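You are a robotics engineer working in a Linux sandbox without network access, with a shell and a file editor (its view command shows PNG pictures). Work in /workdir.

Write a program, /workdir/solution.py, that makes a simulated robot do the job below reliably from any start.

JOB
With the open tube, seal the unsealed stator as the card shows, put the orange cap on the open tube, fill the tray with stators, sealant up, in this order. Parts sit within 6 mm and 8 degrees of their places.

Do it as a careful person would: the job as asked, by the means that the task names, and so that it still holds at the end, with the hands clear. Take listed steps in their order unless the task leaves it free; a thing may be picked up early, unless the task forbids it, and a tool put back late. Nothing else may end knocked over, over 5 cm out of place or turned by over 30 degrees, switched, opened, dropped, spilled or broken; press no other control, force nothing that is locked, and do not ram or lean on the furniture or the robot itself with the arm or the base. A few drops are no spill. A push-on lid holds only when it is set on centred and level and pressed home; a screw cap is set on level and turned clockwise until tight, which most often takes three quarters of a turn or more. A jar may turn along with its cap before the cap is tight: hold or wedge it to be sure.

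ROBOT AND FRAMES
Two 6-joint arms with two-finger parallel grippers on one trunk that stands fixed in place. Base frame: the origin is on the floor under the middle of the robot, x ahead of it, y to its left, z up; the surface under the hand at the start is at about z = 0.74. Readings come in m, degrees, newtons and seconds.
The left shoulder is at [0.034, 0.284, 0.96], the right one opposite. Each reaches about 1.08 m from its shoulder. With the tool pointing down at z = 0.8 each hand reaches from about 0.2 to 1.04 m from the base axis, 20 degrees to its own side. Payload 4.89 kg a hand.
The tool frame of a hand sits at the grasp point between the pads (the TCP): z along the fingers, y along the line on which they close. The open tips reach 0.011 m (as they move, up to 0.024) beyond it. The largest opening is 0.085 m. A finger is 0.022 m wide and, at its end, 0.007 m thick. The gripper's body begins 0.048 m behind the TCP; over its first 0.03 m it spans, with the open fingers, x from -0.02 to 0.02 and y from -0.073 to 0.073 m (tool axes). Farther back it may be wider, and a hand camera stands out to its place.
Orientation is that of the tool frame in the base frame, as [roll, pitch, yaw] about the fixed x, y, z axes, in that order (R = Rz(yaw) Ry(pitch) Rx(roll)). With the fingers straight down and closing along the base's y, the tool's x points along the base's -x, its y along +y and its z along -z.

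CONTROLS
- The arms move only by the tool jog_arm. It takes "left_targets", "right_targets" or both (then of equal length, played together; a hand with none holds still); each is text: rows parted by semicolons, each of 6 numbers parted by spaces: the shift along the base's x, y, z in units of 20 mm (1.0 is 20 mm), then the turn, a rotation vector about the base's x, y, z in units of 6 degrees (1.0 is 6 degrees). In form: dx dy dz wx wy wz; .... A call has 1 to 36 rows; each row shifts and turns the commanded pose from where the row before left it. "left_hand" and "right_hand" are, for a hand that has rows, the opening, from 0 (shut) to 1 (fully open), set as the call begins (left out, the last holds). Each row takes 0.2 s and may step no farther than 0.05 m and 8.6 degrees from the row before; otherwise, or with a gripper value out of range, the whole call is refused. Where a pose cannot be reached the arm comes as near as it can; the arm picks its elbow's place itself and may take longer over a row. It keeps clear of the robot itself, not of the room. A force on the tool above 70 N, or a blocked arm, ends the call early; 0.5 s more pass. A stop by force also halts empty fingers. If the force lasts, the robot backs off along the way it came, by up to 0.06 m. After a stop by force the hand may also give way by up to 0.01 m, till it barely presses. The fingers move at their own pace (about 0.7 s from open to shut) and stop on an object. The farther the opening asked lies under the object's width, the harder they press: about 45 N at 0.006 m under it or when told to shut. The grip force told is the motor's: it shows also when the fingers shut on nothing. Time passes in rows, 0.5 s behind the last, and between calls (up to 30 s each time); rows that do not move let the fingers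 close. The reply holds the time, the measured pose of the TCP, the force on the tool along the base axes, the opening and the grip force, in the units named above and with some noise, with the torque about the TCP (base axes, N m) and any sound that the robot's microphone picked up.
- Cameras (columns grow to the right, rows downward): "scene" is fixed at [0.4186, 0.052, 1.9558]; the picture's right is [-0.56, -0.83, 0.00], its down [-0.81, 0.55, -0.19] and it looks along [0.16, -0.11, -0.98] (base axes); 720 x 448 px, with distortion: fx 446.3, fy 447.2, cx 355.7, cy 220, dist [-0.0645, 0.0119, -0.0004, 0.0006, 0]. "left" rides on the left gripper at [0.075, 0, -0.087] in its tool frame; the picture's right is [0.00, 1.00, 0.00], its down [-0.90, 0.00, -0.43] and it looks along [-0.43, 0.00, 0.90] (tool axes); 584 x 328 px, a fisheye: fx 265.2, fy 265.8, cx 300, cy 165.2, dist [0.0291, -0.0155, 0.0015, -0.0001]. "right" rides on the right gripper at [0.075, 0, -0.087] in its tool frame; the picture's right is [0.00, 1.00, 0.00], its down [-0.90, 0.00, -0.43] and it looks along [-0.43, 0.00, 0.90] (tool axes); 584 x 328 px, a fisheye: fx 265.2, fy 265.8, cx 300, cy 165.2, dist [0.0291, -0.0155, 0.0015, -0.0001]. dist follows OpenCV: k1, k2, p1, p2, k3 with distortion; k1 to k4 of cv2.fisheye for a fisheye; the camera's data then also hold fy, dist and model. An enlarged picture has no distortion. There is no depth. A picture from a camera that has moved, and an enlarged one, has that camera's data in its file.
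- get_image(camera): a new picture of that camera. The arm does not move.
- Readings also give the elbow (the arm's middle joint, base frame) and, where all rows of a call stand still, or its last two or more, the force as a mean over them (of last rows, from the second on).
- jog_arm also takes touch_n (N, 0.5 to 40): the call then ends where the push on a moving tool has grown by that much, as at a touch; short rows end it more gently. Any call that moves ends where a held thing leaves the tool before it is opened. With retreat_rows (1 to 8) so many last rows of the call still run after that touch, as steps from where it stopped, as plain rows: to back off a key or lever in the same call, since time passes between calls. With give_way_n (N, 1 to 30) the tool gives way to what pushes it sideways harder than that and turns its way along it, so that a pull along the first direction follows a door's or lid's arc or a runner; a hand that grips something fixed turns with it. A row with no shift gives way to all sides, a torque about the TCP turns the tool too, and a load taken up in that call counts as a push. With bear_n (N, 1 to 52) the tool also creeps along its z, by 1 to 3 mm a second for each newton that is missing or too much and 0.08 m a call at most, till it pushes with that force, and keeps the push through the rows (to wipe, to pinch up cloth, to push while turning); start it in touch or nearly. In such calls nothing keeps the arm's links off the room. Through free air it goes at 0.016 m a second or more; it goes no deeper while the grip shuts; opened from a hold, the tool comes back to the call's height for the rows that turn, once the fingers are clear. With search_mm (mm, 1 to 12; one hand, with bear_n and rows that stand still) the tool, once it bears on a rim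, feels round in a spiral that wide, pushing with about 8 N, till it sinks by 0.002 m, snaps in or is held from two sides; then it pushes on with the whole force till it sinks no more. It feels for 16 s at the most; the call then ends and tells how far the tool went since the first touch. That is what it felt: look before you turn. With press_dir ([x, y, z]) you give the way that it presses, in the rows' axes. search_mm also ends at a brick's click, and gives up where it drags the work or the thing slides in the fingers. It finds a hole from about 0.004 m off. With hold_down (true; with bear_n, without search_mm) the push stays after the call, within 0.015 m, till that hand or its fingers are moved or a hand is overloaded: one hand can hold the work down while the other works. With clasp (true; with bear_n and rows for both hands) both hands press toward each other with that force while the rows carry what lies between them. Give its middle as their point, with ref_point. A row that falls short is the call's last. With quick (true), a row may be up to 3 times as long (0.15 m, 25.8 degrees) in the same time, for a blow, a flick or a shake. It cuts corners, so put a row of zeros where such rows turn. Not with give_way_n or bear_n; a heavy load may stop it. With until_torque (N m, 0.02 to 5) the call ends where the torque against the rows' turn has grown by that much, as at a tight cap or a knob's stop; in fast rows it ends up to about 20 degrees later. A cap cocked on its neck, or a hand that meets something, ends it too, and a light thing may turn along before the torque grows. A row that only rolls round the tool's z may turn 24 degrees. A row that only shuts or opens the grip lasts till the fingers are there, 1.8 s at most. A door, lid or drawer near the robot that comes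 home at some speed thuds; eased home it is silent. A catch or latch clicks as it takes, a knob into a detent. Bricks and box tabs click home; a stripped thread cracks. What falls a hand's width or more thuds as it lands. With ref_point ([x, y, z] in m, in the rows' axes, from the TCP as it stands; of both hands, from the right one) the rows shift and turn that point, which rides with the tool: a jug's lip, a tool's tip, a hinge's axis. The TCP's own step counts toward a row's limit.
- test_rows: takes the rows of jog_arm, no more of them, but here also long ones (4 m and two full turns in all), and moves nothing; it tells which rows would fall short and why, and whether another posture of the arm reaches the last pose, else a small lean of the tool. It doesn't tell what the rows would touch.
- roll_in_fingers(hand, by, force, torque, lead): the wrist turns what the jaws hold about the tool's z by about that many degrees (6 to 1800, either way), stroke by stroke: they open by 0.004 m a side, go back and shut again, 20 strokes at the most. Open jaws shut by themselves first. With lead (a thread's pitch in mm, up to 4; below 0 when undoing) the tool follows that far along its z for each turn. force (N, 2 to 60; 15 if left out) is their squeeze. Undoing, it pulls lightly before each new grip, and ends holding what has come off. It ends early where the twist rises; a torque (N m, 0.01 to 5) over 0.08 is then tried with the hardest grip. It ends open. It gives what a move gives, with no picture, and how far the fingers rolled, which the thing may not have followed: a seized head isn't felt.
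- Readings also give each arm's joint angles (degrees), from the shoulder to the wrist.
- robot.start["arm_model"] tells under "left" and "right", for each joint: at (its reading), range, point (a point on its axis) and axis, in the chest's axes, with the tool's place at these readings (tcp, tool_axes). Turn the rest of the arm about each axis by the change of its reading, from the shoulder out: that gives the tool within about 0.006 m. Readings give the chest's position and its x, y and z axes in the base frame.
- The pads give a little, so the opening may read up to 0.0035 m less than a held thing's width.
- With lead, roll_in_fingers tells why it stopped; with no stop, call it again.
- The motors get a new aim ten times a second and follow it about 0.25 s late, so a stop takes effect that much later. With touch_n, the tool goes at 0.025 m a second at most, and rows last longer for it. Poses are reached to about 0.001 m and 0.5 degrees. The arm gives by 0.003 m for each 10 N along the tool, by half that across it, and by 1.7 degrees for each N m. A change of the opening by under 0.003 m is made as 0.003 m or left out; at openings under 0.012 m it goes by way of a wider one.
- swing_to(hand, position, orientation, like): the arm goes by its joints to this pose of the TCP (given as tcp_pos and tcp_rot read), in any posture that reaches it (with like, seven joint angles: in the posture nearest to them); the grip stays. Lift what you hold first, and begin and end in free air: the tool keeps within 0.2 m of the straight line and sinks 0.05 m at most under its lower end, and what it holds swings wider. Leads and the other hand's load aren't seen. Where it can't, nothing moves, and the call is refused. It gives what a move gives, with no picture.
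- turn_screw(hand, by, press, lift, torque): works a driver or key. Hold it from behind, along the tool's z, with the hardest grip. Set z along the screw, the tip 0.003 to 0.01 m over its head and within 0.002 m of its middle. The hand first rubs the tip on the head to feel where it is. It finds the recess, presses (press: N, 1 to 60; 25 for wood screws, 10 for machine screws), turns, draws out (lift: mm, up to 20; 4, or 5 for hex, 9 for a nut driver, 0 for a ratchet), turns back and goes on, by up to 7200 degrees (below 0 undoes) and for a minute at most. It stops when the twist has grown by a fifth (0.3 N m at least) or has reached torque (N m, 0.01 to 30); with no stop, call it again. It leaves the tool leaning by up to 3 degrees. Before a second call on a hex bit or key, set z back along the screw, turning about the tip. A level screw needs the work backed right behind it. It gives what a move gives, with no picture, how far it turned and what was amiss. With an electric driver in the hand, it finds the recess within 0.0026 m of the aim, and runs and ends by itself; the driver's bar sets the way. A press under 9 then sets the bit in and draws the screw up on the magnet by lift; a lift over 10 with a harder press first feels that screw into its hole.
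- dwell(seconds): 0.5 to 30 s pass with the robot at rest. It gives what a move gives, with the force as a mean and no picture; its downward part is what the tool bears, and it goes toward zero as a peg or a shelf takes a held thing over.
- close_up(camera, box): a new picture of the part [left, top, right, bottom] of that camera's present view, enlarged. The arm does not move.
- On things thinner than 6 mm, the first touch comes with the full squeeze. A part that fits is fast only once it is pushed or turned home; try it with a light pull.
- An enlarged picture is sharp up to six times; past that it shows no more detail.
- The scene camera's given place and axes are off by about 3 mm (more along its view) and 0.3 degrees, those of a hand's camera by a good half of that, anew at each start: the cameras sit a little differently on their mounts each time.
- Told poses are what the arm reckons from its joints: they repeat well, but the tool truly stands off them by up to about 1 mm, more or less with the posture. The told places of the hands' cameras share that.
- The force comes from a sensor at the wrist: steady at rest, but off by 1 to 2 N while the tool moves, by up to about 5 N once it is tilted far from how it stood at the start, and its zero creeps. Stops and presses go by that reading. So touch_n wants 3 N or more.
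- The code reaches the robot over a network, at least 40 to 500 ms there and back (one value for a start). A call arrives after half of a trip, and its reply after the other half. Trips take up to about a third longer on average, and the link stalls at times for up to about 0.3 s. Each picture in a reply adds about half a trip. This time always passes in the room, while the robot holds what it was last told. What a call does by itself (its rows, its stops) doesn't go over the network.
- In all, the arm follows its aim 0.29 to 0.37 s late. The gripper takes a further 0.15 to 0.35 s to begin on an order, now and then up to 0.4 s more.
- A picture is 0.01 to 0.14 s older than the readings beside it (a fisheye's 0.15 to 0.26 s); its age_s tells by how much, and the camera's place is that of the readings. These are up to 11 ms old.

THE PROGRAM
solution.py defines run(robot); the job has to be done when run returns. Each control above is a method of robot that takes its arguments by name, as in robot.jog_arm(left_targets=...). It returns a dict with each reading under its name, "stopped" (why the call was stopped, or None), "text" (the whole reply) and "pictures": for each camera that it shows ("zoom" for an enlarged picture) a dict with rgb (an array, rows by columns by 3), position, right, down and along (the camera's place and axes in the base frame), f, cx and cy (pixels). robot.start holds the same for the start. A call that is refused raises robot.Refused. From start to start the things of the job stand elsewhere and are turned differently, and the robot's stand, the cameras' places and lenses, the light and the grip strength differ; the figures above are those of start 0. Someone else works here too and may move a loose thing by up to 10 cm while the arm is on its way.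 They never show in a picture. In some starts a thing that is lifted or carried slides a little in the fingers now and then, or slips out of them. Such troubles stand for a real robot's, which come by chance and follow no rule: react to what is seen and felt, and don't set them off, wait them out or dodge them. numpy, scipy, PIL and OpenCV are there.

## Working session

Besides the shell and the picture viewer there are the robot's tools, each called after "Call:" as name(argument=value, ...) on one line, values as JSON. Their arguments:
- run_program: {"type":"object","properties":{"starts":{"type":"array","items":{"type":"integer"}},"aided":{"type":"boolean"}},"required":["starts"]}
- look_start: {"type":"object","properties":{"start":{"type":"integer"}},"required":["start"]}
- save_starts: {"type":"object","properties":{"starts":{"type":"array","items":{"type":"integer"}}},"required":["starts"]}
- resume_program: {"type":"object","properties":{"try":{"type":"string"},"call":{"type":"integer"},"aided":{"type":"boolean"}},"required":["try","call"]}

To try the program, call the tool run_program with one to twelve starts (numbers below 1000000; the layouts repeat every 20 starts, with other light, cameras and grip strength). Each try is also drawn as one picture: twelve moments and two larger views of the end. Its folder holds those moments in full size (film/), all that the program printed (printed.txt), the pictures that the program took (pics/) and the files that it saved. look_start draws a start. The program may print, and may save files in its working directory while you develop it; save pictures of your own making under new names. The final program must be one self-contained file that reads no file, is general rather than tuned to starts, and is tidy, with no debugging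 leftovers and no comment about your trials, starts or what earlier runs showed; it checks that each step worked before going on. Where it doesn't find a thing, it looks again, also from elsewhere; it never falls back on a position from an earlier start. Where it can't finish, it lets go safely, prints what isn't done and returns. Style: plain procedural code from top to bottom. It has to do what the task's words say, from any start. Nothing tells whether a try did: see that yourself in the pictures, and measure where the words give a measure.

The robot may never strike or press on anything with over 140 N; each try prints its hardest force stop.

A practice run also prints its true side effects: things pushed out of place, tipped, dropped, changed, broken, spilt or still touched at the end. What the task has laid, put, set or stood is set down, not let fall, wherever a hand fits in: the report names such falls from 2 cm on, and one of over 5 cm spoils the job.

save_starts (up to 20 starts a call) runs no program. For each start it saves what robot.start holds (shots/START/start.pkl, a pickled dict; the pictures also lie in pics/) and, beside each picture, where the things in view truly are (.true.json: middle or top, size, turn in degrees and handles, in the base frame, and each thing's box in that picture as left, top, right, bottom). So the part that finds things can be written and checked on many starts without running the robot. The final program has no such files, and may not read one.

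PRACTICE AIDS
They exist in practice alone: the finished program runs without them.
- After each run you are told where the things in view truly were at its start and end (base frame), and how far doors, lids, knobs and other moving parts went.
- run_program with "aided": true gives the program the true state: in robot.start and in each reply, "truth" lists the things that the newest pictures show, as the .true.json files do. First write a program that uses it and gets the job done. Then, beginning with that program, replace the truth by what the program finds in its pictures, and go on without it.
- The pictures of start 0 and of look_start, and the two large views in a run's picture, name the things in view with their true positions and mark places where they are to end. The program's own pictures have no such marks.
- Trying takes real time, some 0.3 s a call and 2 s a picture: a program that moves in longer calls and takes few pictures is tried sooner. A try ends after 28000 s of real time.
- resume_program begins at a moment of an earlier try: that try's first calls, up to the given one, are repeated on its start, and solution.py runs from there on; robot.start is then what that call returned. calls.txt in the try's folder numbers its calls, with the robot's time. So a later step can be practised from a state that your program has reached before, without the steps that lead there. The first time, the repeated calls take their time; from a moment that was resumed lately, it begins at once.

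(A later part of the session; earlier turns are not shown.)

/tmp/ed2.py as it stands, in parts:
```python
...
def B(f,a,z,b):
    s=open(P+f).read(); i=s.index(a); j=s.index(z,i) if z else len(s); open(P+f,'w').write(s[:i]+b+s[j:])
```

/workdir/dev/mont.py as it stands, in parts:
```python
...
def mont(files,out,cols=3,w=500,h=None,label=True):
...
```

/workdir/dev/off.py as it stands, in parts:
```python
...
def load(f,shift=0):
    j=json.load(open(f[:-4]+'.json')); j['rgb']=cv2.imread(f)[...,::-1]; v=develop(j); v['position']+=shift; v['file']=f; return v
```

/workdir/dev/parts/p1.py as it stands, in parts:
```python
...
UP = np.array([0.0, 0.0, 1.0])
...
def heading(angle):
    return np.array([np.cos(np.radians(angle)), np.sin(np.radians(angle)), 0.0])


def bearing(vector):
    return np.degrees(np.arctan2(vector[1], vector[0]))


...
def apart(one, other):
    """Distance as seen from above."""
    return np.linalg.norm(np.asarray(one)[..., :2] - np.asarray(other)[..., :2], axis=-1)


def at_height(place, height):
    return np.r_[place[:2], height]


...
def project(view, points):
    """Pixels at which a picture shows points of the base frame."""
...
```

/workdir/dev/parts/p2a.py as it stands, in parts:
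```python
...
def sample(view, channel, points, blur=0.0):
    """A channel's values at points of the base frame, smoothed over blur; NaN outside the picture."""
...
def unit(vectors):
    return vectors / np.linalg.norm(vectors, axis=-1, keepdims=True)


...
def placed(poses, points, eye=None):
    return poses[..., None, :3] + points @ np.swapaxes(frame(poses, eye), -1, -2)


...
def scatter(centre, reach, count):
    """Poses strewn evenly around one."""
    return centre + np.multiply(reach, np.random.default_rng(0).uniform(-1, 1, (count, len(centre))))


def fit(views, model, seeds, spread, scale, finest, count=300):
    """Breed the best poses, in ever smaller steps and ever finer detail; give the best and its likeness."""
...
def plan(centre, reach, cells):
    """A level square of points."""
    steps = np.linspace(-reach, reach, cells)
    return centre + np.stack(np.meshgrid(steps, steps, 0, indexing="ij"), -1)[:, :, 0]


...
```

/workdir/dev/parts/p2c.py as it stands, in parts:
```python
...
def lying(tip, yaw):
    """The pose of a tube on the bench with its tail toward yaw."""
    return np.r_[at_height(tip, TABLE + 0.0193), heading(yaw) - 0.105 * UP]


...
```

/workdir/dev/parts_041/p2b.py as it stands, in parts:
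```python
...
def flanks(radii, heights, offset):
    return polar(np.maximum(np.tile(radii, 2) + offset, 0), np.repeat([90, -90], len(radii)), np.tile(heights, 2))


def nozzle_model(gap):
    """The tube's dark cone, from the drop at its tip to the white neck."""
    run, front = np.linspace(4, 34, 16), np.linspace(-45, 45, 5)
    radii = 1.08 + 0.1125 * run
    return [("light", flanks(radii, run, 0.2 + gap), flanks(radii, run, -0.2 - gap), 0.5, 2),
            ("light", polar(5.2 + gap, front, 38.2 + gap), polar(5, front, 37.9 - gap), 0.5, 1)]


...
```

```bash
cd /workdir; cat dev/parts/p3c.py dev/parts/p3d.py; cat /tmp/ed2.py; cat dev/off.py dev/x_tubedrop.py dev/trace.py
```

```text
# Capping

def find_cap():
    """The middle of the cap on the bench, and the way from there to its mouth."""
    for view in outlooks("right", world.cap):
        for points in spot_caps(view, world.cap, 0.4)[:2]:
            place = points.mean(0)
            for _ in range(3):
                move("right", at_height(place, TABLE + 0.22) - attitude(0, -15) @ MOUNT, 0, -15, 0.04)
                found = spot_caps(photo("right", place, 0.06), place, 0.05)
                if not found:
                    break
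                before, place = place, found[0].mean(0)
                if apart(before, place) < 0.015:
                    spans, ways = np.linalg.eigh(np.cov(found[0].T))
                    runs = (found[0] - place) @ ways[:, 2]
                    if spans[2] < 4 * spans[1]:
                        return place, -UP
                    return place, -np.sign(np.mean(runs ** 3)) * ways[:, 2]
    raise RuntimeError("the cap was not found")


def take_cap():
    """Take the cap with the right hand; give the yaw and tilt that hold its mouth down, and the mouth's place."""
    for _ in range(5):
        world.cap, mouthward = find_cap()
        if mouthward[2] < -0.5:
            yaw, tilt, upright = 90, 0, 0
            tcp, mouth = at_height(world.cap, TABLE + 0.035), at_height(world.cap, TABLE)
        else:
            yaw, tilt, upright = bearing(-mouthward), -35, 55
            mouth = at_height(world.cap + 0.0175 * mouthward, TABLE + 0.007)
            tcp = at_height(mouth - 0.026 * mouthward, TABLE + 0.012) - 0.017 * attitude(yaw, tilt)[:, 2]
        if move("right", tcp + 0.035 * UP, yaw, tilt) and lower("right", tcp):
            grip("right", 0.006)
            tcp, axes = tool("right")
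            if holds("right") and reading("right", "width") < 0.016 and rise("right", tcp[2] + 0.045):
                return 90, upright, (mouth - tcp) @ axes
        grip("right", 0.04)
    raise RuntimeError("the cap could not be taken")


def fit_cap(views, mouth):
    seeds = scatter(np.r_[mouth, UP], [0.006, 0.006, 0.008, 0.2, 0.2, 0], 8000)
    return fit(views, cap_model, seeds, [0.001, 0.001, 0.001, 0.02, 0.02, 0], 0.002, 0.0003)


def cap_depth():
    """How far down the upright nozzle the cap's mouth lies, or None if the cap is not on it."""
    pose = nozzle()
    view = photo("left", pose[:3] + 0.025 * pose[3:], 0.04)
    depths = np.arange(0.01, 0.05, 0.0001)
    scores = likeness([view], cap_model, np.array([np.r_[pose[:3] + depth * pose[3:], -pose[3:]] for depth in depths]),
                      0.0005)
    return depths[np.argmax(scores)] if scores.max() > 0.25 else None


def stand_tube():
    """Hold the tube upright, its tail all but on the bench so that the grip stays light; tell whether it is so."""
    straddle_tube(10)
    top = at_height(world.tube_home[:3] + 0.085 * world.tube_home[3:], TABLE + 0.175)
    if not (lift_tube() and rise("left", TABLE + 0.09) and point_nozzle(top + 0.015 * UP, 60, 90)):
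        return False
    watch(top - 0.01 * UP)
    if see_nozzle() is None:
        return False
    point_nozzle(top, 60, 90, step=0.003, touch_n=3)
    return holds("left") and see_nozzle() is not None


def carry_cap(route, offset, yaw, tilt):
    """Take the held cap's mouth, at this offset from the TCP, through these places; tell whether it got there."""
    return all(move("right", place - offset, yaw, tilt) and holds("right") for place in route)


def slip_cap_on():
    """Measure the held cap beside the upright nozzle and slide it on; if it won't go, put it back."""
    yaw, tilt, mouth = take_cap()
    offset, tip = attitude(yaw, tilt) @ mouth, nozzle()[:3]
    approach = [at_height(tip - [0, 0.1, 0], TABLE + 0.05), tip - [0, 0.1, 0.025], tip - [0, 0.03, 0.025]]
    crossing = [approach[-1], tip + [0, -0.03, 0.012], tip + 0.012 * UP]
    beside = carry_cap(approach, offset, yaw, tilt)
    for _ in range(3):
        if not (beside and holds("left")):
            break
        tcp = tool("right")[0]
        pose, score = fit_cap([photo(hand, tcp + offset + 0.015 * UP, 0.03) for hand in BASES], tcp + offset)
        if score < 0.25:
            break
        offset = pose[:3] - tcp
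        if carry_cap(crossing[1:], offset, yaw, tilt):
            lower("right", tip + 0.034 * nozzle()[3:] - offset, 3)
            if (tool("right")[0] + offset)[2] < tip[2] - 0.02:
                grip("right", 0.035)
                rise("right", tip[2] + 0.05)
                return
        beside = carry_cap(crossing[::-1], offset, yaw, tilt)
    if holds("right") and carry_cap([*approach[1::-1], at_height(world.cap, TABLE + 0.03)], offset, yaw, tilt):
        lower("right", at_height(world.cap, TABLE - 0.003) - offset)
    grip("right", 0.035)


def press_cap():
    """Press on the cap with shut fingertips while the bench backs the tube; tell whether it clicked."""
    contact = nozzle()[:3] + 0.028 * UP
    move("right", contact + 0.022 * UP, 90, 0)
    grip("right", 0)
    lower("right", contact - 0.006 * UP)
    for _ in range(14):
        clicked = "snap" in world.readings["text"]
        if clicked or reading("right", "wrist_force")[2] > 48:
            break
        jog("right", [row(-0.001 * UP)] * 2)
    rise("right", contact[2] + 0.04)
    return clicked


def put_tube_back():
    park("right")
    if holds("left"):
        rise("left", tool("left")[0][2] + 0.02)
        lay_tube()


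def cap_tube():
    world.cap, standing = world.stator[:3] - [0, 0.13, 0], False
    for _ in range(10):
        if not (standing and holds("left")):
            put_tube_back()
            standing = stand_tube()
        elif cap_depth() is None:
            slip_cap_on()
        elif press_cap():
            put_tube_back()
            park("left")
            return
    raise RuntimeError("the cap did not click home")


# Filling the tray

def pocket_of(pose):
    """The pocket in which a stator is seated, or None."""
    gaps = apart(placed(world.tray, POCKETS), pose)
    return int(np.argmin(gaps)) if gaps.min() < 0.01 and pose[2] < TABLE + 0.005 and lean(pose) < 5 else None


def check_pocket(hand, pocket):
    """Look at a pocket from where the hand is, and note whether a stator is seated in it."""
    target = placed(world.tray, POCKETS)[pocket]
    pose, score = sight_stator(photo(hand, target + 0.02 * UP, 0.06), target, 0.01)
    world.seated.discard(pocket)
    if score > 0.35 and pocket_of(pose) == pocket:
        world.seated.add(pocket)


def next_pocket(hand):
    """The free pocket that this hand reaches best as against the other."""
    other = "left" if hand == "right" else "right"
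    pockets = placed(world.tray, POCKETS)
    costs = apart(pockets, BASES[hand]) ** 8 - apart(pockets, BASES[other]) ** 8
    return min(set(range(len(POCKETS))) - world.seated, key=lambda pocket: costs[pocket])


def next_stator(hand, duds):
    """A stator for this hand that is not yet seated, strays on the tray first; and the places of those around it."""
    side = 1 if hand == "left" else -1
    for shift in (None, (-0.15, 0.35), (0.1, 0.35), (-0.2, 0)):
        view = see_tray(hand) if shift is None else look_down(hand, world.tray[:2] + np.multiply(shift, [1, side]))
        filled = placed(world.tray, POCKETS)[list(world.seated)]
        found = [(place, score) for place, score in spot_stators(view) if np.all(apart(filled, place) > 0.025)]
        sure = [place for place, score in found if score > 0.48]
        strays = [place for place, _ in found if on_tray(place, -0.01)]
        loose = [place for place in sure if side * (place[1] - world.tray[1] - 0.1) > 0]
        loose.sort(key=lambda place: apart(place, world.tray))
        for place in strays + loose:
            if apart(place, BASES[hand]) < 1 and all(apart(place, dud) > 0.02 for dud in duds):
                return place, [other for other in sure if apart(other, place) > 0.05]
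    return None, []


def take_stator(hand, pose, yaw, tilt):
    """Grip a stator by its rim and lift it clear of the tray; tell whether it is held."""
    along = attitude(yaw, tilt)[:, 2]
    tcp = hub(pose) - 0.009 * along
    if move(hand, tcp - 0.028 * along, yaw, tilt):
        lower(hand, tcp, 5)
        if np.linalg.norm(tool(hand)[0] - tcp) < 0.008:
            grip(hand, 0.072)
            if holds(hand) and reading(hand, "width") > 0.076:
                return rise(hand, max(TABLE + 0.077, tcp[2] + 0.025 + lean(pose) / 1500)) and holds(hand)
    return False


def seat_stator(hand, pose, pocket, tilt):
    """Carry the held stator, whose pose is given in the tool frame, to a pocket and set it down there."""
    centre, across = pose
    for _ in range(4):
        _, yaw, lowest = pocket_stance(hand, pocket, tilt)
        axes, target = attitude(yaw, tilt), placed(world.tray, POCKETS)[pocket]
        if not move(hand, at_height(target - axes @ centre, max(tool(hand)[0][2], TABLE + 0.077)), yaw, tilt):
            return
        tcp, axes = tool(hand)
        guess = np.r_[tcp + axes @ centre - 0.021 * UP, bearing(axes @ across), 0, 0]
        view = photo(hand, hub(guess), 0.06)
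        found, score = fit([view], stator_model, scatter(guess, [0.008, 0.008, 0.005, 15, 15, 15], 5000),
                           [0.001, 0.001, 0.002, 3, 3, 3], 0.002, 0.0003, 600)
        found = found if score > 0.42 else guess
        centre = (hub(found) - tcp) @ axes
        if lean(found) > 8:
            tilt += np.degrees(np.arcsin(frame(found)[:, 2] @ heading(yaw)))
            continue
        shift = target - found[:3]
        move(hand, at_height(tcp + shift, tcp[2] + shift[2] + 0.04))
        lower(hand, at_height(tcp + shift, max(lowest, tcp[2] + shift[2] + 0.002)))
        if not holds(hand):
            return
        if (tool(hand)[0] + axes @ centre)[2] - 0.021 < target[2] + 0.017:
            grip(hand, 0.083)
            rise(hand, TABLE + 0.13)
            check_pocket(hand, pocket)
            return
        see_tray(hand)
    raise RuntimeError("a stator would not go into its pocket")


def fill_with(hand):
    """Seat every stator that this hand can find."""
    duds = []
    for _ in range(20):
        place, others = next_stator(hand, duds) if len(world.seated) < len(POCKETS) else (None, [])
        if place is None:
            break
        pocket = next_pocket(hand)
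        pose, _ = inspect(hand, place, others, pocket)
        if pose is None:
            duds.append(place)
        elif pocket_of(pose) is not None:
            duds.append(place)
            world.seated.add(pocket_of(pose))
        else:
            yaw, tilt, level = plan_grasp(hand, pose, others, pocket)
            if take_stator(hand, pose, yaw, tilt):
                axes = attitude(yaw, tilt)
                seat_stator(hand, (0.009 * UP, frame(pose)[:, 0] @ axes), pocket, level)
            if pocket not in world.seated:
                near = apart(placed(world.tray, POCKETS), tool(hand)[0]) < 0.1
                world.seated -= set(np.flatnonzero(near))
                grip(hand, OPEN)
    park(hand)


def fill_tray():
    for _ in range(3):
        for hand in BASES:
            fill_with(hand)
        for hand, side in zip(BASES, (1, -1)):
            see_tray(hand)
            for pocket in np.flatnonzero(side * POCKETS[:, 1] > 0):
                check_pocket(hand, pocket)
            park(hand)
        if len(world.seated) == len(POCKETS):
            return
    raise RuntimeError(f"only {len(world.seated)} stators are seated")


# The job

def let_go():
    """Set down whatever a hand still holds, and take both hands away."""
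    for hand in ("right", "left"):
        if holds(hand):
            lower(hand, at_height(tool(hand)[0], TABLE + 0.025), 3)
            grip(hand, OPEN)
        park(hand)


def run(robot):
    steps = [("sealing the stator", seal_stator), ("capping the tube", cap_tube), ("filling the tray", fill_tray)]
    try:
        get_bearings(robot)
        while steps:
            steps[0][1]()
            steps.pop(0)
    except (RuntimeError, robot.Refused) as trouble:
        print(f"Not done: {', '.join(name for name, _ in steps)} ({trouble}).")
        let_go()
P='/workdir/dev/parts/'
def S(f,a,b):
    s=open(P+f).read(); assert s.count(a)==1,(f,a,s.count(a)); open(P+f,'w').write(s.replace(a,b))
def B(f,a,z,b):
    s=open(P+f).read(); i=s.index(a); j=s.index(z,i) if z else len(s); open(P+f,'w').write(s[:i]+b+s[j:])
import sys,re,json,glob,time
sys.path.insert(0,'/workdir/dev')
import numpy as np,cv2
from pic import pics
from mont import mont
np.set_printoptions(precision=4,suppress=True,linewidth=200,legacy='1.25')
for p in 'p1 p2a p2b p2c'.split(): exec(open(f'/workdir/dev/parts/{p}.py').read())
def load(f,shift=0):
    j=json.load(open(f[:-4]+'.json')); j['rgb']=cv2.imread(f)[...,::-1]; v=develop(j); v['position']+=shift; v['file']=f; return v

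def _job(robot):
    get_bearings(robot)
    world.stator = find_unsealed()
    world.tube, world.tube_home = lying(world.stator[:3] + [0, 0.1, 0], 90), None
    world.girth, world.give, world.firmness = 0.0293, 0.00017, 10.3
    watch(hub(world.stator))
    dice = np.random.default_rng(int(world.stator[0] * 1e6))
    for n, kind in enumerate(['station', 'joint', 'path', 'up', 'joint', 'uppath', 'path', 'joint', 'up', 'station', 'uppath', 'joint']):
        t0 = world.readings['clock']
        straddle_tube(10 if kind[:2] == 'up' else -40)
        t1 = world.readings['clock']
        if not lift_tube(): print('nolift'); continue
        if apart(nozzle(), world.tube_home) > 0.02:
            point_nozzle(world.tube_home[:3] + 0.05 * UP, tail_yaw(world.tube_home), 6); lay_tube(); straddle_tube(10 if kind[:2] == 'up' else -40); lift_tube()
        track = world.tube_home[:3] + np.outer(np.arange(0, 0.17, 0.01), world.tube_home[3:])
        station = at_height(min(track, key=lambda place: abs(apart(place, world.stator) - 0.1)), TABLE + 0.04)
        top = at_height(world.tube_home[:3] + 0.085 * world.tube_home[3:], TABLE + 0.175)
        f = dice.uniform(0.3, 0.8)
        if kind == 'station': point_nozzle(station, 30, -56)
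        if kind == 'path': point_nozzle(nozzle()[:3] * (1 - f) + f * station, 90 - 60 * f, 6 - 62 * f)
        if kind == 'joint':
            point_nozzle(station, 30, -56); point_nozzle(hub(world.stator) + 0.021 * heading(dice.uniform(0, 360)) + dice.choice([0.006, 0.018]) * UP, 30, -56)
        if kind == 'up': rise('left', TABLE + 0.09); point_nozzle(top + dice.choice([0, 0.015]) * UP, 60, 90)
        if kind == 'uppath': rise('left', TABLE + 0.09); point_nozzle(nozzle()[:3] * (1 - f) + f * top + 0.015 * UP, 90 - 30 * f, 6 + 84 * f)
        grip('left', 0.045)
        _log('DROP %d %s' % (n, kind)); print('%s(%.0f)' % (kind, t1 - t0), end=' ')
        lay_tube()
    straddle_tube(-40)
    print('ok')
_run = _job


# ---- dev trace
import time as _time, functools as _ft, traceback as _tb
np.set_printoptions(precision=4, suppress=True, linewidth=200, legacy='1.25')
_L = []; _N = [0, 0]
def _fmt(x):
    if isinstance(x, dict): return 'view'
    if isinstance(x, (tuple, list)): return '(' + ','.join(_fmt(v) for v in x[:6]) + ')'
    if isinstance(x, (float, np.floating)): return '%.4g' % x
    if callable(x): return x.__name__
    if isinstance(x, np.ndarray) and x.size > 8: return 'arr'
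    return str(x)
def _log(s): _L.append('%6.1f #%d %s%s' % (world.readings['clock'] if hasattr(world, 'readings') else 0, _N[1], ' ' * _N[0], s))
def _wrapf(name, enter=False):
    f = globals()[name]
    @_ft.wraps(f)
    def g(*a, **k):
        if enter: _log('> %s %s' % (name, _fmt(a))); _N[0] += 1
        try: r = f(*a, **k)
        finally:
            if enter: _N[0] -= 1
        if name == 'fit':
            if a[1] is not blot_model and not (a[1] is stator_model and a[4] == 0.003): _log('fit %s %s' % (a[1].__name__, _fmt(r)))
        elif name == 'move':
            h = a[0]; e = (tool(h)[0] - a[1]) * 1000
            _log('move %s %s %s err %s F%s w%.4f g%.1f%s' % (h[0], a[1].round(4), np.round(stance(h)), e.round(1), reading(h, 'wrist_force'), reading(h, 'width'), reading(h, 'gripper_force'), '' if r else ' FAIL'))
        elif name == 'grip':
            h = a[0]; _log('grip %s %.4f w%.4f g%.1f' % (h[0], a[1], reading(h, 'width'), reading(h, 'gripper_force')))
        elif name == 'jog':
            e = [l[:110] for l in world.readings['text'].split('\n') if not l.startswith(('left', 'right', 'chest', 'clock', 'hardest', 'stops so'))]
            if e: _log('NOTE %s' % e)
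        else: _log('< %s %s' % (name, _fmt(r)))
        return r
    globals()[name] = g
for _n in 'fit move grip jog plan_grasp bare_joints bead_volume spot_wall cap_depth pocket_of close_on_tube change'.split(): _wrapf(_n)
for _n in 'see_tray inspect find_stator calibrate find_tube fetch_tube lift_tube lay_tube see_nozzle draw_bead dab touch_joint seal_joints find_cap take_cap stand_tube slip_cap_on press_cap next_stator take_stator seat_stator fill_with seal_stator cap_tube fill_tray'.split(): _wrapf(_n, True)
class _Count:
    def __init__(s, r): s.r = r
    def __getattr__(s, n):
        f = getattr(s.r, n)
        if n in ('start', 'Refused'): return f
        def g(*a, **k):
            _N[1] += 1; return f(*a, **k)
        return g
_run = run
def run(robot):
    try: _run(_Count(robot))
    except BaseException: _L.append(_tb.format_exc()); raise
    finally:
        _log('mount %s' % getattr(world, 'mount_error', None)); open('log.txt', 'w').write('\n'.join(_L) + '\n')
```

```bash
cd /workdir; cat dev/pic.py dev/mont.py; python3 dev/mont.py 3 584x328 runs/046_start0/pics/098_left.png runs/046_start2/pics/051_left.png runs/046_start3/pics/084_left.png runs/046_start16/pics/058_left.png runs/046_start17/pics/243_left.png runs/046_start18/pics/152_left.png; ls runs/046_start0 runs/046_start0/pics | head -80
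```

```text
"""pic.py run call... -> picture files taken by these calls"""
import sys,glob,os
def pics(run):
    calls=[l.split() for l in open(run+'/calls.txt')]
    n=[int(c[0]) for c in calls if c[-1] in('close_up','get_image')]
    F=[f for f in sorted(glob.glob(run+'/pics/*.png'),key=lambda f:int(os.path.basename(f).split('_')[0])) if not os.path.basename(f).startswith('000')]
    return dict(zip(n[len(n)-len(F):],F))
if __name__=='__main__':
    P=pics('/workdir/runs/'+sys.argv[1])
    for c in sys.argv[2:]:
        if '-' in c:
            a,b=map(int,c.split('-')); print(*[f for n,f in P.items() if a<=n<=b])
        else: print(P[max(n for n in P if n<=int(c))])
import sys,cv2,numpy as np,glob
def mont(files,out,cols=3,w=500,h=None,label=True):
    h=h or w
    ims=[]
    for f in files:
        im=cv2.imread(f) if isinstance(f,str) else f
        s=min(w/im.shape[1],h/im.shape[0]);im=cv2.resize(im,None,fx=s,fy=s,interpolation=cv2.INTER_AREA if s<1 else cv2.INTER_CUBIC)
        c=np.zeros((h,w,3),np.uint8);c[:im.shape[0],:im.shape[1]]=im[:h,:w]
        if label and isinstance(f,str):cv2.putText(c,f.split('/')[-1][:-4],(3,14),0,0.45,(0,255,255),1)
        ims.append(c)
    while len(ims)%cols:ims.append(np.zeros((h,w,3),np.uint8))
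    cv2.imwrite(out,np.vstack([np.hstack(ims[i:i+cols]) for i in range(0,len(ims),cols)]))
if __name__=='__main__':
    cols=int(sys.argv[1]);wh=[int(v) for v in sys.argv[2].split('x')]
    mont(sys.argv[3:],'/tmp/m.png',cols,*wh)
runs/046_start0:
calls.txt
film
film.png
log.txt
pics
printed.txt
solution.py

runs/046_start0/pics:
000_left.json
000_left.png
000_right.json
000_right.png
000_scene.json
000_scene.png
004_right.json
004_right.png
006_right.json
006_right.png
009_zoom.json
009_zoom.png
011_zoom.json
011_zoom.png
014_zoom.json
014_zoom.png
016_zoom.json
016_zoom.png
021_zoom.json
021_zoom.png
023_zoom.json
023_zoom.png
026_zoom.json
026_zoom.png
032_left.json
032_left.png
034_zoom.json
034_zoom.png
037_zoom.json
037_zoom.png
041_zoom.json
041_zoom.png
069_left.json
069_left.png
071_zoom.json
071_zoom.png
074_zoom.json
074_zoom.png
078_zoom.json
078_zoom.png
086_zoom.json
086_zoom.png
098_left.json
098_left.png
101_zoom.json
101_zoom.png
103_zoom.json
103_zoom.png
105_left.json
105_left.png
108_zoom.json
108_zoom.png
110_zoom.json
110_zoom.png
113_left.json
113_left.png
115_zoom.json
115_zoom.png
117_zoom.json
117_zoom.png
119_left.json
119_left.png
122_zoom.json
122_zoom.png
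124_zoom.json
124_zoom.png
126_left.json
126_left.png
128_zoom.json
128_zoom.png
```

View /tmp/m.png

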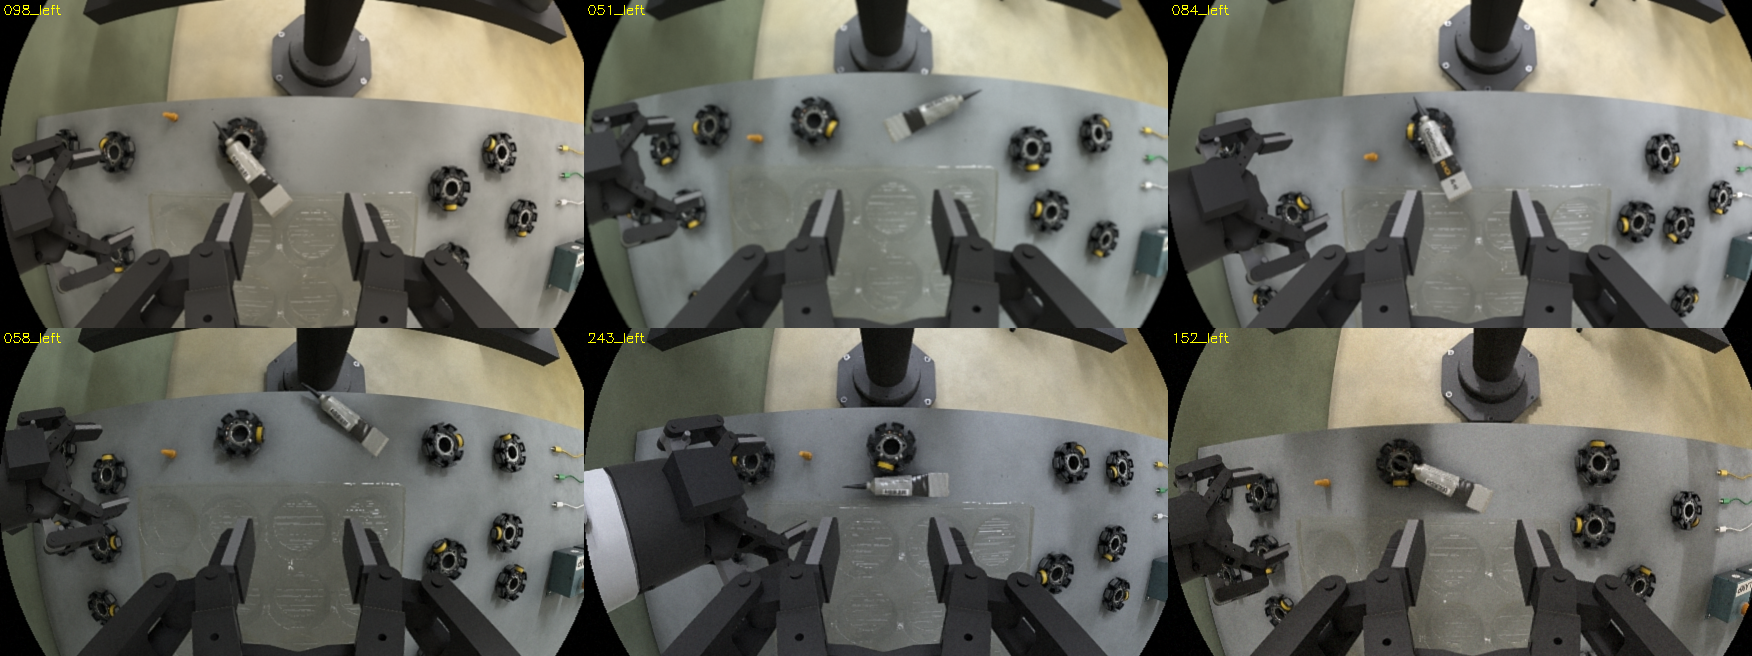

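```bash
cd /workdir; grep -h "NOTE" runs/04[13]_start*/log.txt | sed 's/.*NOTE//' | cut -c1-90 | sed 's/[0-9.-]\+/N/g' | sort | uniq -c | sort -rn | head; grep -n "left the\|slipped\|lost" runs/0[234]*_start*/log.txt | cut -c1-170 | head -30
```

```text
     50  ['stopped in row N (left hand): the force on the tool changed by as much as was asked; t
     17  ['stopped in row N (left hand): the force on the tool changed by as much as was asked; th
     11  ['stopped in row N (right hand): the force on the tool changed by as much as was asked; t
     11  ['heard: snap']
     10  ['stopped in row N (left hand): the held thing left the tool; the commanded pose is now t
      6  ['stopped in row N (left hand): the held thing left the tool; the commanded pose is now 
      1  ['stopped in row N (right hand): the held thing left the tool; the commanded pose is now 
runs/027_start23/log.txt:76:213.3 lift [0.4948, -0.5988, 0.815] F[0.4, -0.1, -0.3] M[0.03, 0.08, 0.01] w0.0692 g0.7 ['the right forearm leant on something, up to 4 N', 'h
runs/027_start27/log.txt:62:182.9 lift [0.5357, -0.4471, 0.8145] F[-0.2, -0.2, -0.2] M[0.01, -0.03, -0.01] w0.0692 g0.1 ['stopped in row 4 (right hand): the held thing le
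runs/027_start28/log.txt:17:75.0 carry [0.6396, 0.0751, 0.8156] F[1.1, 0.1, 0.1] M[0.0, 0.15, 0.01] w0.0692 g0.0 ['hardest press of base, trunk or arm so far: 230 N', 'st
runs/027_start28/log.txt:92:296.3 carry [0.6807, -0.0787, 0.815] F[-0.1, -0.1, -0.9] M[0.01, 0.01, -0.03] w0.0384 g1.8 ['hardest press of base, trunk or arm so far: 230 N
runs/027_start38/log.txt:77:219.2 carry [0.5979, -0.5181, 0.8147] F[0.0, -0.4, -0.2] M[0.06, 0.0, 0.01] w0.0141 g1.9 ['stopped in row 5 (right hand): the held thing left 
runs/029_start0/log.txt:334: 409.5 #254   NOTE ['stopped in row 1 (left hand): the held thing left the tool; the commanded pose is now the measured one']
runs/029_start0/log.txt:484: 643.9 #391   NOTE ['stopped in row 1 (left hand): the held thing left the tool; the commanded pose is now the measured one']
runs/030_start0/log.txt:100: 102.0 #56    NOTE ['stopped in row 1 (left hand): the held thing left the tool; the commanded pose is now the measured one']
runs/030_start0/log.txt:166: 151.6 #90    NOTE ['stopped in row 1 (left hand): the held thing left the tool; the commanded pose is now the measured one']
runs/030_start0/log.txt:184: 162.4 #99    NOTE ['stopped in row 1 (left hand): the held thing left the tool; the commanded pose is now the measured one']
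runs/030_start0/log.txt:244: 214.8 #134    NOTE ['stopped in row 1 (left hand): the held thing left the tool; the commanded pose is now the measured one']
runs/041_start0/log.txt:173: 173.2 #107    NOTE ['stopped in row 11 (left hand): the held thing left the tool; the commanded pose is now the measured one']
runs/041_start0/log.txt:474: 444.7 #305    NOTE ['stopped in row 11 (left hand): the held thing left the tool; the commanded pose is now the measured one']
runs/041_start0/log.txt:507: 473.2 #324    NOTE ['stopped in row 3 (left hand): the held thing left the tool; the commanded pose is now the measured one']
runs/041_start0/log.txt:695: 656.5 #445    NOTE ['stopped in row 3 (left hand): the held thing left the tool; the commanded pose is now the measured one']
runs/041_start4/log.txt:877: 989.2 #538    NOTE ['stopped in row 6 (right hand): the held thing left the tool; the commanded pose is now the measured one']
runs/041_start5/log.txt:248: 229.8 #159    NOTE ['stopped in row 3 (left hand): the held thing left the tool; the commanded pose is now the measured one']
runs/041_start5/log.txt:275: 253.2 #173    NOTE ['stopped in row 10 (left hand): the held thing left the tool; the commanded pose is now the measured one']
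runs/041_start6/log.txt:741: 655.9 #463    NOTE ['stopped in row 13 (left hand): the held thing left the tool; the commanded pose is now the measured one']
runs/043_start108/log.txt:80:  85.4 #46    NOTE ['stopped in row 3 (left hand): the held thing left the tool; the commanded pose is now the measured one']
runs/043_start108/log.txt:288: 300.5 #209    NOTE ['stopped in row 3 (left hand): the held thing left the tool; the commanded pose is now the measured one']
runs/043_start108/log.txt:355: 355.8 #253    NOTE ['stopped in row 4 (left hand): the held thing left the tool; the commanded pose is now the measured one']
runs/043_start108/log.txt:777: 800.5 #538    NOTE ['stopped in row 3 (left hand): the held thing left the tool; the commanded pose is now the measured one']
runs/043_start109/log.txt:269: 281.8 #199    NOTE ['stopped in row 7 (left hand): the held thing left the tool; the commanded pose is now the measured one']
runs/043_start109/log.txt:368: 371.5 #271    NOTE ['stopped in row 3 (left hand): the held thing left the tool; the commanded pose is now the measured one']
runs/043_start109/log.txt:642: 668.4 #465    NOTE ['stopped in row 3 (left hand): the held thing left the tool; the commanded pose is now the measured one']
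runs/043_start109/log.txt:776: 819.0 #542    NOTE ['stopped in row 13 (left hand): the held thing left the tool; the commanded pose is now the measured one']
runs/043_start115/log.txt:123: 131.4 #79    NOTE ['stopped in row 16 (left hand): the held thing left the tool; the commanded pose is now the measured one']
runs/046_start17/log.txt:187: 213.7 #120 NOTE ['stopped in row 3 (left hand): the held thing left the tool; the commanded pose is now the measured one']
runs/046_start18/log.txt:59:  72.4 #35  NOTE ['stopped in row 3 (left hand): the held thing left the tool; the commanded pose is now the measured one']
```

```bash
cd /workdir; python3 dev/mont.py 4 400x400 runs/046_start0/pics/10[13]_zoom.png runs/046_start3/pics/08[69]_zoom.png runs/046_start17/pics/24[57]_zoom.png runs/046_start18/pics/15[46]_zoom.png runs/045_start115/pics/1{08,10}_zoom.png runs/046_start0/pics/03[47]_zoom.png
```

```text
(no output)
```

View /tmp/m.png

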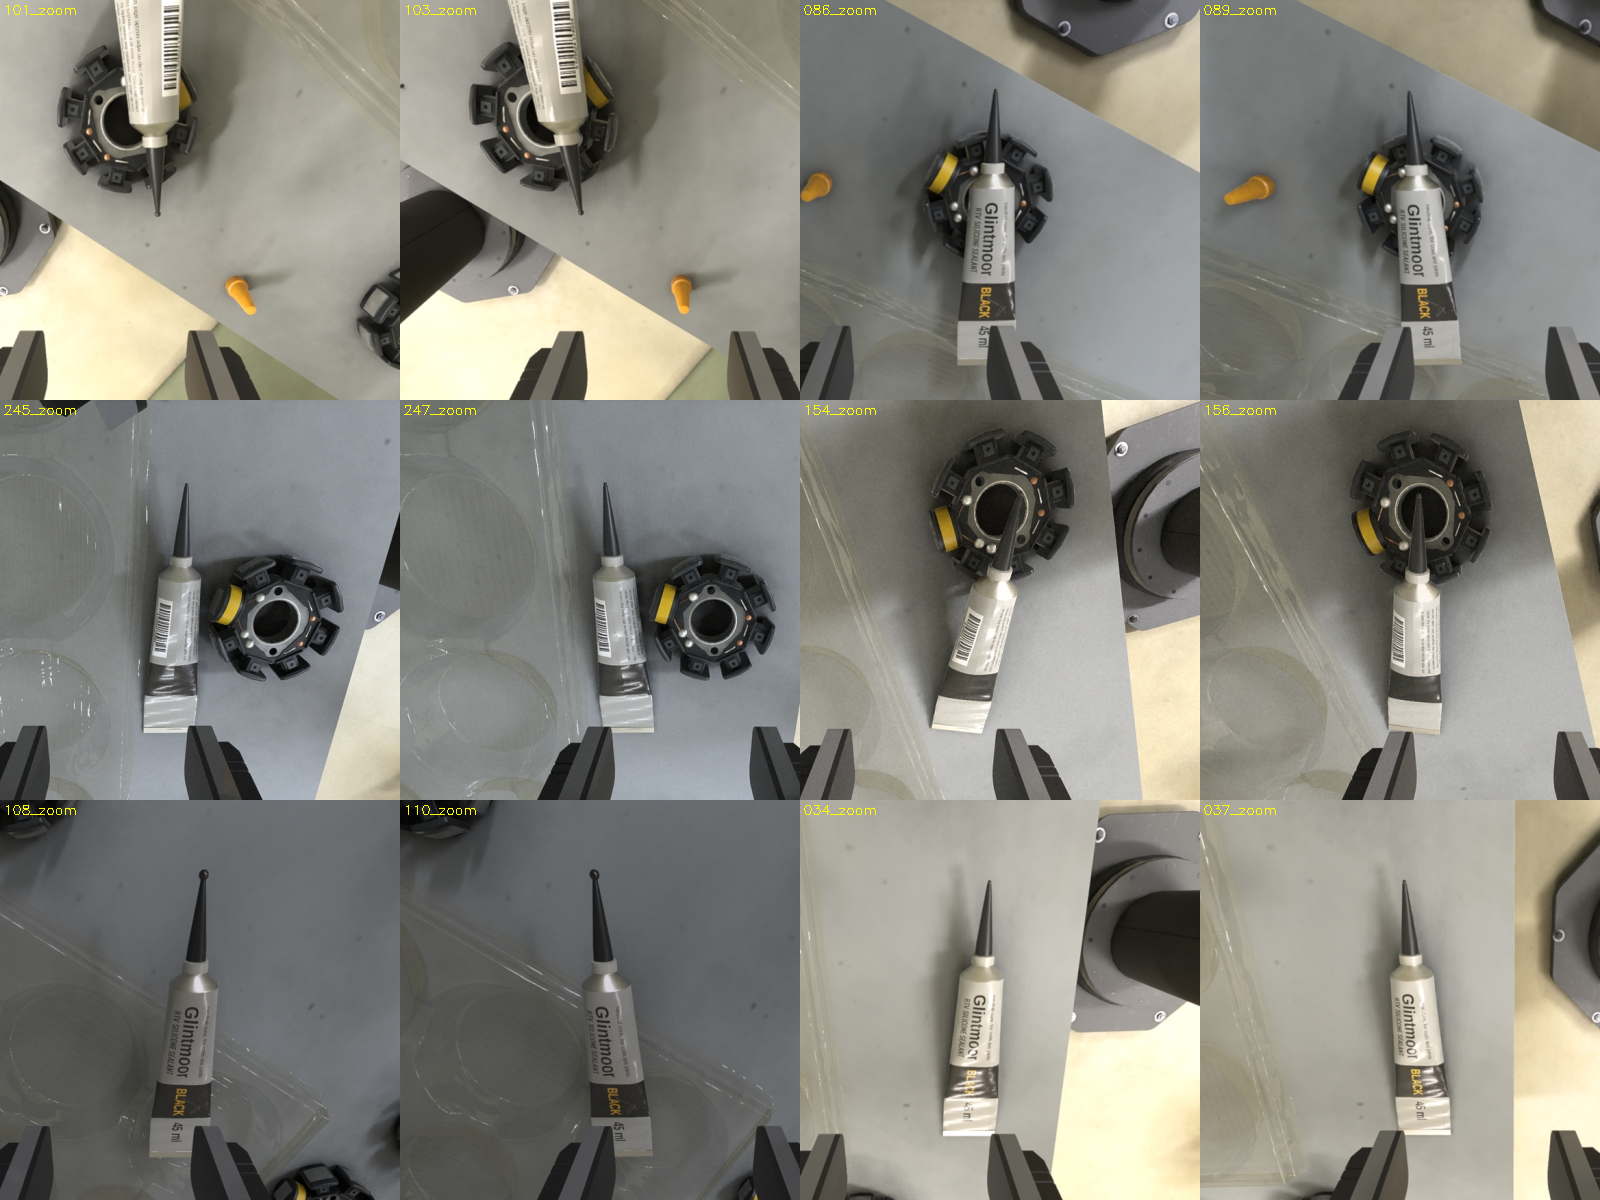

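```bash
cd /workdir; cp -r dev/parts dev/parts_046; cat > /tmp/e.py <<'EOF'
exec(open('/tmp/ed2.py').read())
B('p2b.py','def tube_model','def cap_model','''def stripe(along):
    return np.array([[6, across, along] for across in (-12, -9, -6, 6, 9, 12)]) / 1000


def tube_model(gap):
    """Also the black band between the pale label and the pale tail, and the outline of band and label."""
    band, label, gap = np.linspace(122, 140, 4), np.linspace(58, 110, 6), gap + 0.5
    return nozzle_model(gap - 0.5) + [
        ("light", stripe(116 - gap), stripe(117 + gap), 0.5, 2),
        ("light", stripe(145 + gap), stripe(144 - gap), 0.5, 2),
        ("light", flanks(9.5 + band / 15, band, gap), flanks(9.5 + band / 15, band, -gap), 0.5, 1.5),
        ("light", flanks(9.5 + label / 15, label, -gap), flanks(9.5 + label / 15, label, gap), 0.5, 1.5)]


''')
B('p2c.py','def spot_tube','def fit_tube','''def spot_tubes(view, guess):
    """Poses and likeness of what is most like a lying tube in each square of the bench, the nearest to a guess first."""
    middle = guess[:3] + 0.13 * guess[3:]
    for centre in sorted(plan(middle, 0.2, 5).reshape(-1, 3), key=lambda centre: apart(centre, middle)):
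        bands = scatter(at_height(centre, 0), [0.055, 0.055, 180], 20000)
        seeds = [lying(band - 0.13 * heading(band[2]), band[2]) for band in bands]
        yield fit([view], tube_model, seeds, [0.003, 0.003, 0, 0.02, 0.02, 0], 0.004, 0.002)


''')
EOF
python3 /tmp/e.py; cat > /tmp/t1.py <<'EOF'
exec(open('/workdir/dev/off.py').read())
F=['046_start0/pics/098_left','046_start2/pics/051_left','046_start3/pics/084_left','046_start16/pics/058_left','046_start17/pics/243_left','046_start18/pics/152_left','045_start115/pics/105_left','046_start0/pics/032_left']
ims=[]
for f in F:
    v=load('/workdir/runs/'+f+'.png'); t=time.time()
    R=list(spot_tubes(v,lying(np.array([0.42,0.03,0]),90)))
    R2=sorted(R,key=lambda r:-r[1])
    print(f,'%.0fs'%(time.time()-t),[('%.2f'%s, p[:2].round(3).tolist(), round(bearing(p[3:]))) for p,s in R2[:5]])
    im=cv2.resize(cv2.imread(v['file']),None,fx=1,fy=1)
    for p,s in R2[:4]:
        a,b=project(v,p[:3]+np.outer([0,0.175],p[3:])).astype(int); cv2.line(im,tuple(a),tuple(b),(0,0,255) if s>R2[0][1]-0.02 else (255,0,0),1); cv2.circle(im,tuple(a),2,(0,255,0),-1)
    ims.append(im)
mont(ims,'/tmp/m.png',3,584,328)
EOF
python3 /tmp/t1.py
```

```text
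046_start0/pics/098_left 13s [('0.41', [0.459, 0.268], 40), ('0.36', [0.561, 0.171], 137), ('0.33', [0.536, 0.145], 120), ('0.30', [0.416, 0.377], -68), ('0.30', [0.502, 0.265], -81)]
046_start2/pics/051_left 13s [('0.45', [0.39, 0.177], -65), ('0.34', [0.589, 0.354], -124), ('0.32', [0.393, 0.51], -50), ('0.32', [0.391, 0.511], -49), ('0.31', [0.492, 0.285], 3)]
046_start3/pics/084_left 13s [('0.37', [0.604, 0.184], 64), ('0.37', [0.609, 0.47], -75), ('0.34', [0.655, 0.318], -104), ('0.34', [0.641, 0.322], -172), ('0.34', [0.641, 0.321], -172)]
046_start16/pics/058_left 14s [('0.42', [0.295, -0.071], 47), ('0.42', [0.295, -0.071], 47), ('0.42', [0.295, -0.071], 46), ('0.42', [0.579, 0.33], -85), ('0.37', [0.587, 0.173], 96)]
046_start17/pics/243_left 13s [('0.43', [0.496, -0.081], 92), ('0.35', [0.722, 0.204], 123), ('0.35', [0.221, -0.046], 6), ('0.35', [0.722, 0.204], 124), ('0.35', [0.466, 0.442], -99)]
046_start18/pics/152_left 13s [('0.36', [0.592, 0.132], 180), ('0.36', [0.593, 0.114], -75), ('0.35', [0.645, 0.404], -144), ('0.33', [0.607, 0.084], 167), ('0.32', [0.591, 0.137], -169)]
045_start115/pics/105_left 13s [('0.46', [0.459, -0.017], 32), ('0.35', [0.615, 0.542], -75), ('0.34', [0.521, 0.506], -123), ('0.34', [0.515, 0.347], -106), ('0.34', [0.515, 0.347], -106)]
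046_start0/pics/032_left 13s [('0.44', [0.425, -0.107], 88), ('0.42', [0.459, 0.268], 40), ('0.37', [0.557, 0.169], 123), ('0.34', [0.501, 0.134], 15), ('0.34', [0.536, 0.145], 121)]
```

View /tmp/m.png

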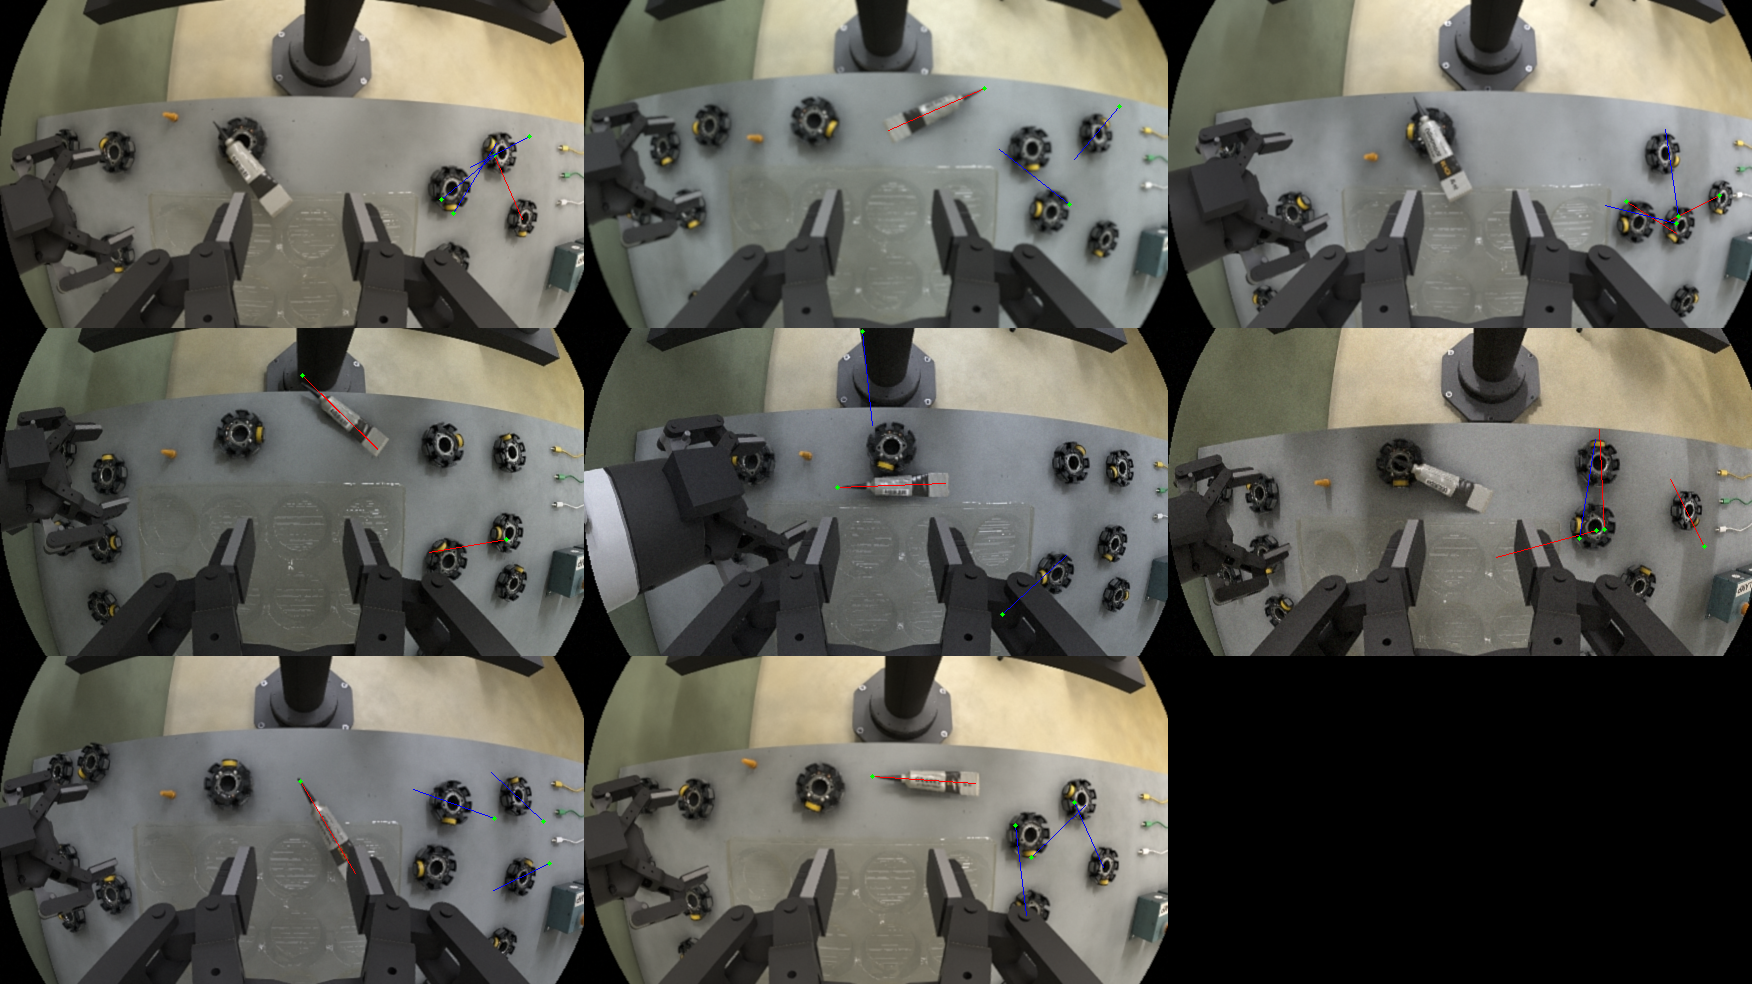

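```bash
cd /workdir; cat > /tmp/t2.py <<'EOF'
exec(open('/workdir/dev/off.py').read())
import sys
T={'046_start0/pics/098_left':((214,121),(281,207)),'046_start2/pics/051_left':((400,88),(305,130)),'046_start3/pics/084_left':((246,96),(288,198)),
'046_start16/pics/058_left':((300,52),(385,122)),'046_start17/pics/243_left':((255,159),(365,156)),'046_start18/pics/152_left':((222,127),(320,174)),
'045_start115/pics/105_left':((300,123),(362,217)),'046_start0/pics/032_left':((287,120),(395,129))}
def unproj(v,px,z):
    from scipy.optimize import least_squares
    return np.r_[least_squares(lambda p:project(v,np.r_[p,z])-px,v['position'][:2]).x,z]
def strip(alongs, acrosses=(-11,-7,7,11)):
    return np.array([[6, across, along] for along in alongs for across in acrosses]) / 1000
def tube_model(gap):
    band, pale, gap = np.linspace(122, 140, 4), np.r_[58:115:11, 152:172:9], gap + 0.5
    return nozzle_model(gap - 0.5) + [
        ("light", strip([116 - gap, 145 + gap]), strip([117 + gap, 144 - gap]), 0.3, 2),
        ("light", strip([58, 62, 111, 152, 160, 168]), strip([122, 126, 130, 132, 136, 140]), 0.3, 2),
        ("light", flanks(9.5 + band / 15, band, gap), flanks(9.5 + band / 15, band, -gap), 0.3, 1.5),
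        ("light", flanks(9.5 + pale / 15, pale, -gap), flanks(9.5 + pale / 15, pale, gap), 0.1, 3)]
ROUND=(nozzle_model,tube_model,cap_model)
def terms(v,p,scale):
    out=[]
    for ch,hi,lo,c,w in tube_model(1000*scale):
        val=sample(v,ch,placed(p[None],np.vstack([hi,lo]),v['position']),scale/2)[0]; s=np.nan_to_num(val[:len(hi)]-val[len(hi):])/c
        out.append(np.mean(s/(1+abs(s))))
    return np.round(out,2)
def spot_tubes(view, guess):
    middle = guess[:3] + 0.13 * guess[3:]
    for centre in sorted(plan(middle, 0.2, 5).reshape(-1, 3), key=lambda centre: apart(centre, middle)):
        bands = scatter(np.r_[centre[:2],0.012,0], [0.055, 0.055, 0.012, 180], 20000)
        seeds = [lying(band - 0.13 * heading(band[3]), band[3]) + np.r_[band[2]*UP,0,0,0] for band in bands]
        yield fit([view], tube_model, seeds, [0.003, 0.003, 0.003, 0.02, 0.02, 0], 0.004, 0.002)
for f,(a,b) in T.items():
    v=load('/workdir/runs/'+f+'.png')
    A,Bb=unproj(v,a,0.765),unproj(v,b,0.755)
    g=np.r_[A,unit(Bb-A)]
    p,s=fit([v],tube_model,scatter(g,[0.012,0.012,0.015,0.1,0.1,0.05],10000),[0.003,0.003,0.003,0.02,0.02,0.02],0.003,0.002)
    print(f[:12],'true %.2f'%s,p.round(3),terms(v,p,0.002))
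    R=sorted(spot_tubes(v,lying(np.array([0.42,0.03,0]),90)),key=lambda r:-r[1])
    ok=[r for r in R if apart(r[0],p)<0.02 and r[0][3:]@p[3:]>0.97]; bad=[r for r in R if not any(r is o for o in ok)]
    print('    found',[round(r[1],2) for r in ok],'false %.2f'%bad[0][1],bad[0][0].round(3),terms(v,bad[0][0],0.002))
EOF
python3 /tmp/t2.py
```

```text
046_start0/p true 0.61 [ 0.407 -0.238  0.77   0.782  0.615 -0.107] [0.12 0.55 0.72 0.78 0.46 0.84]Traceback (most recent call last):
  File "/tmp/t2.py", line 37, in <module>
    R=sorted(spot_tubes(v,lying(np.array([0.42,0.03,0]),90)),key=lambda r:-r[1])
  File "/tmp/t2.py", line 29, in spot_tubes
    seeds = [lying(band - 0.13 * heading(band[3]), band[3]) + np.r_[band[2]*UP,0,0,0] for band in bands]
                   ~~~~~^~~~~~~~~~~~~~~~~~~~~~~~~
ValueError: operands could not be broadcast together with shapes (4,) (3,) 
```

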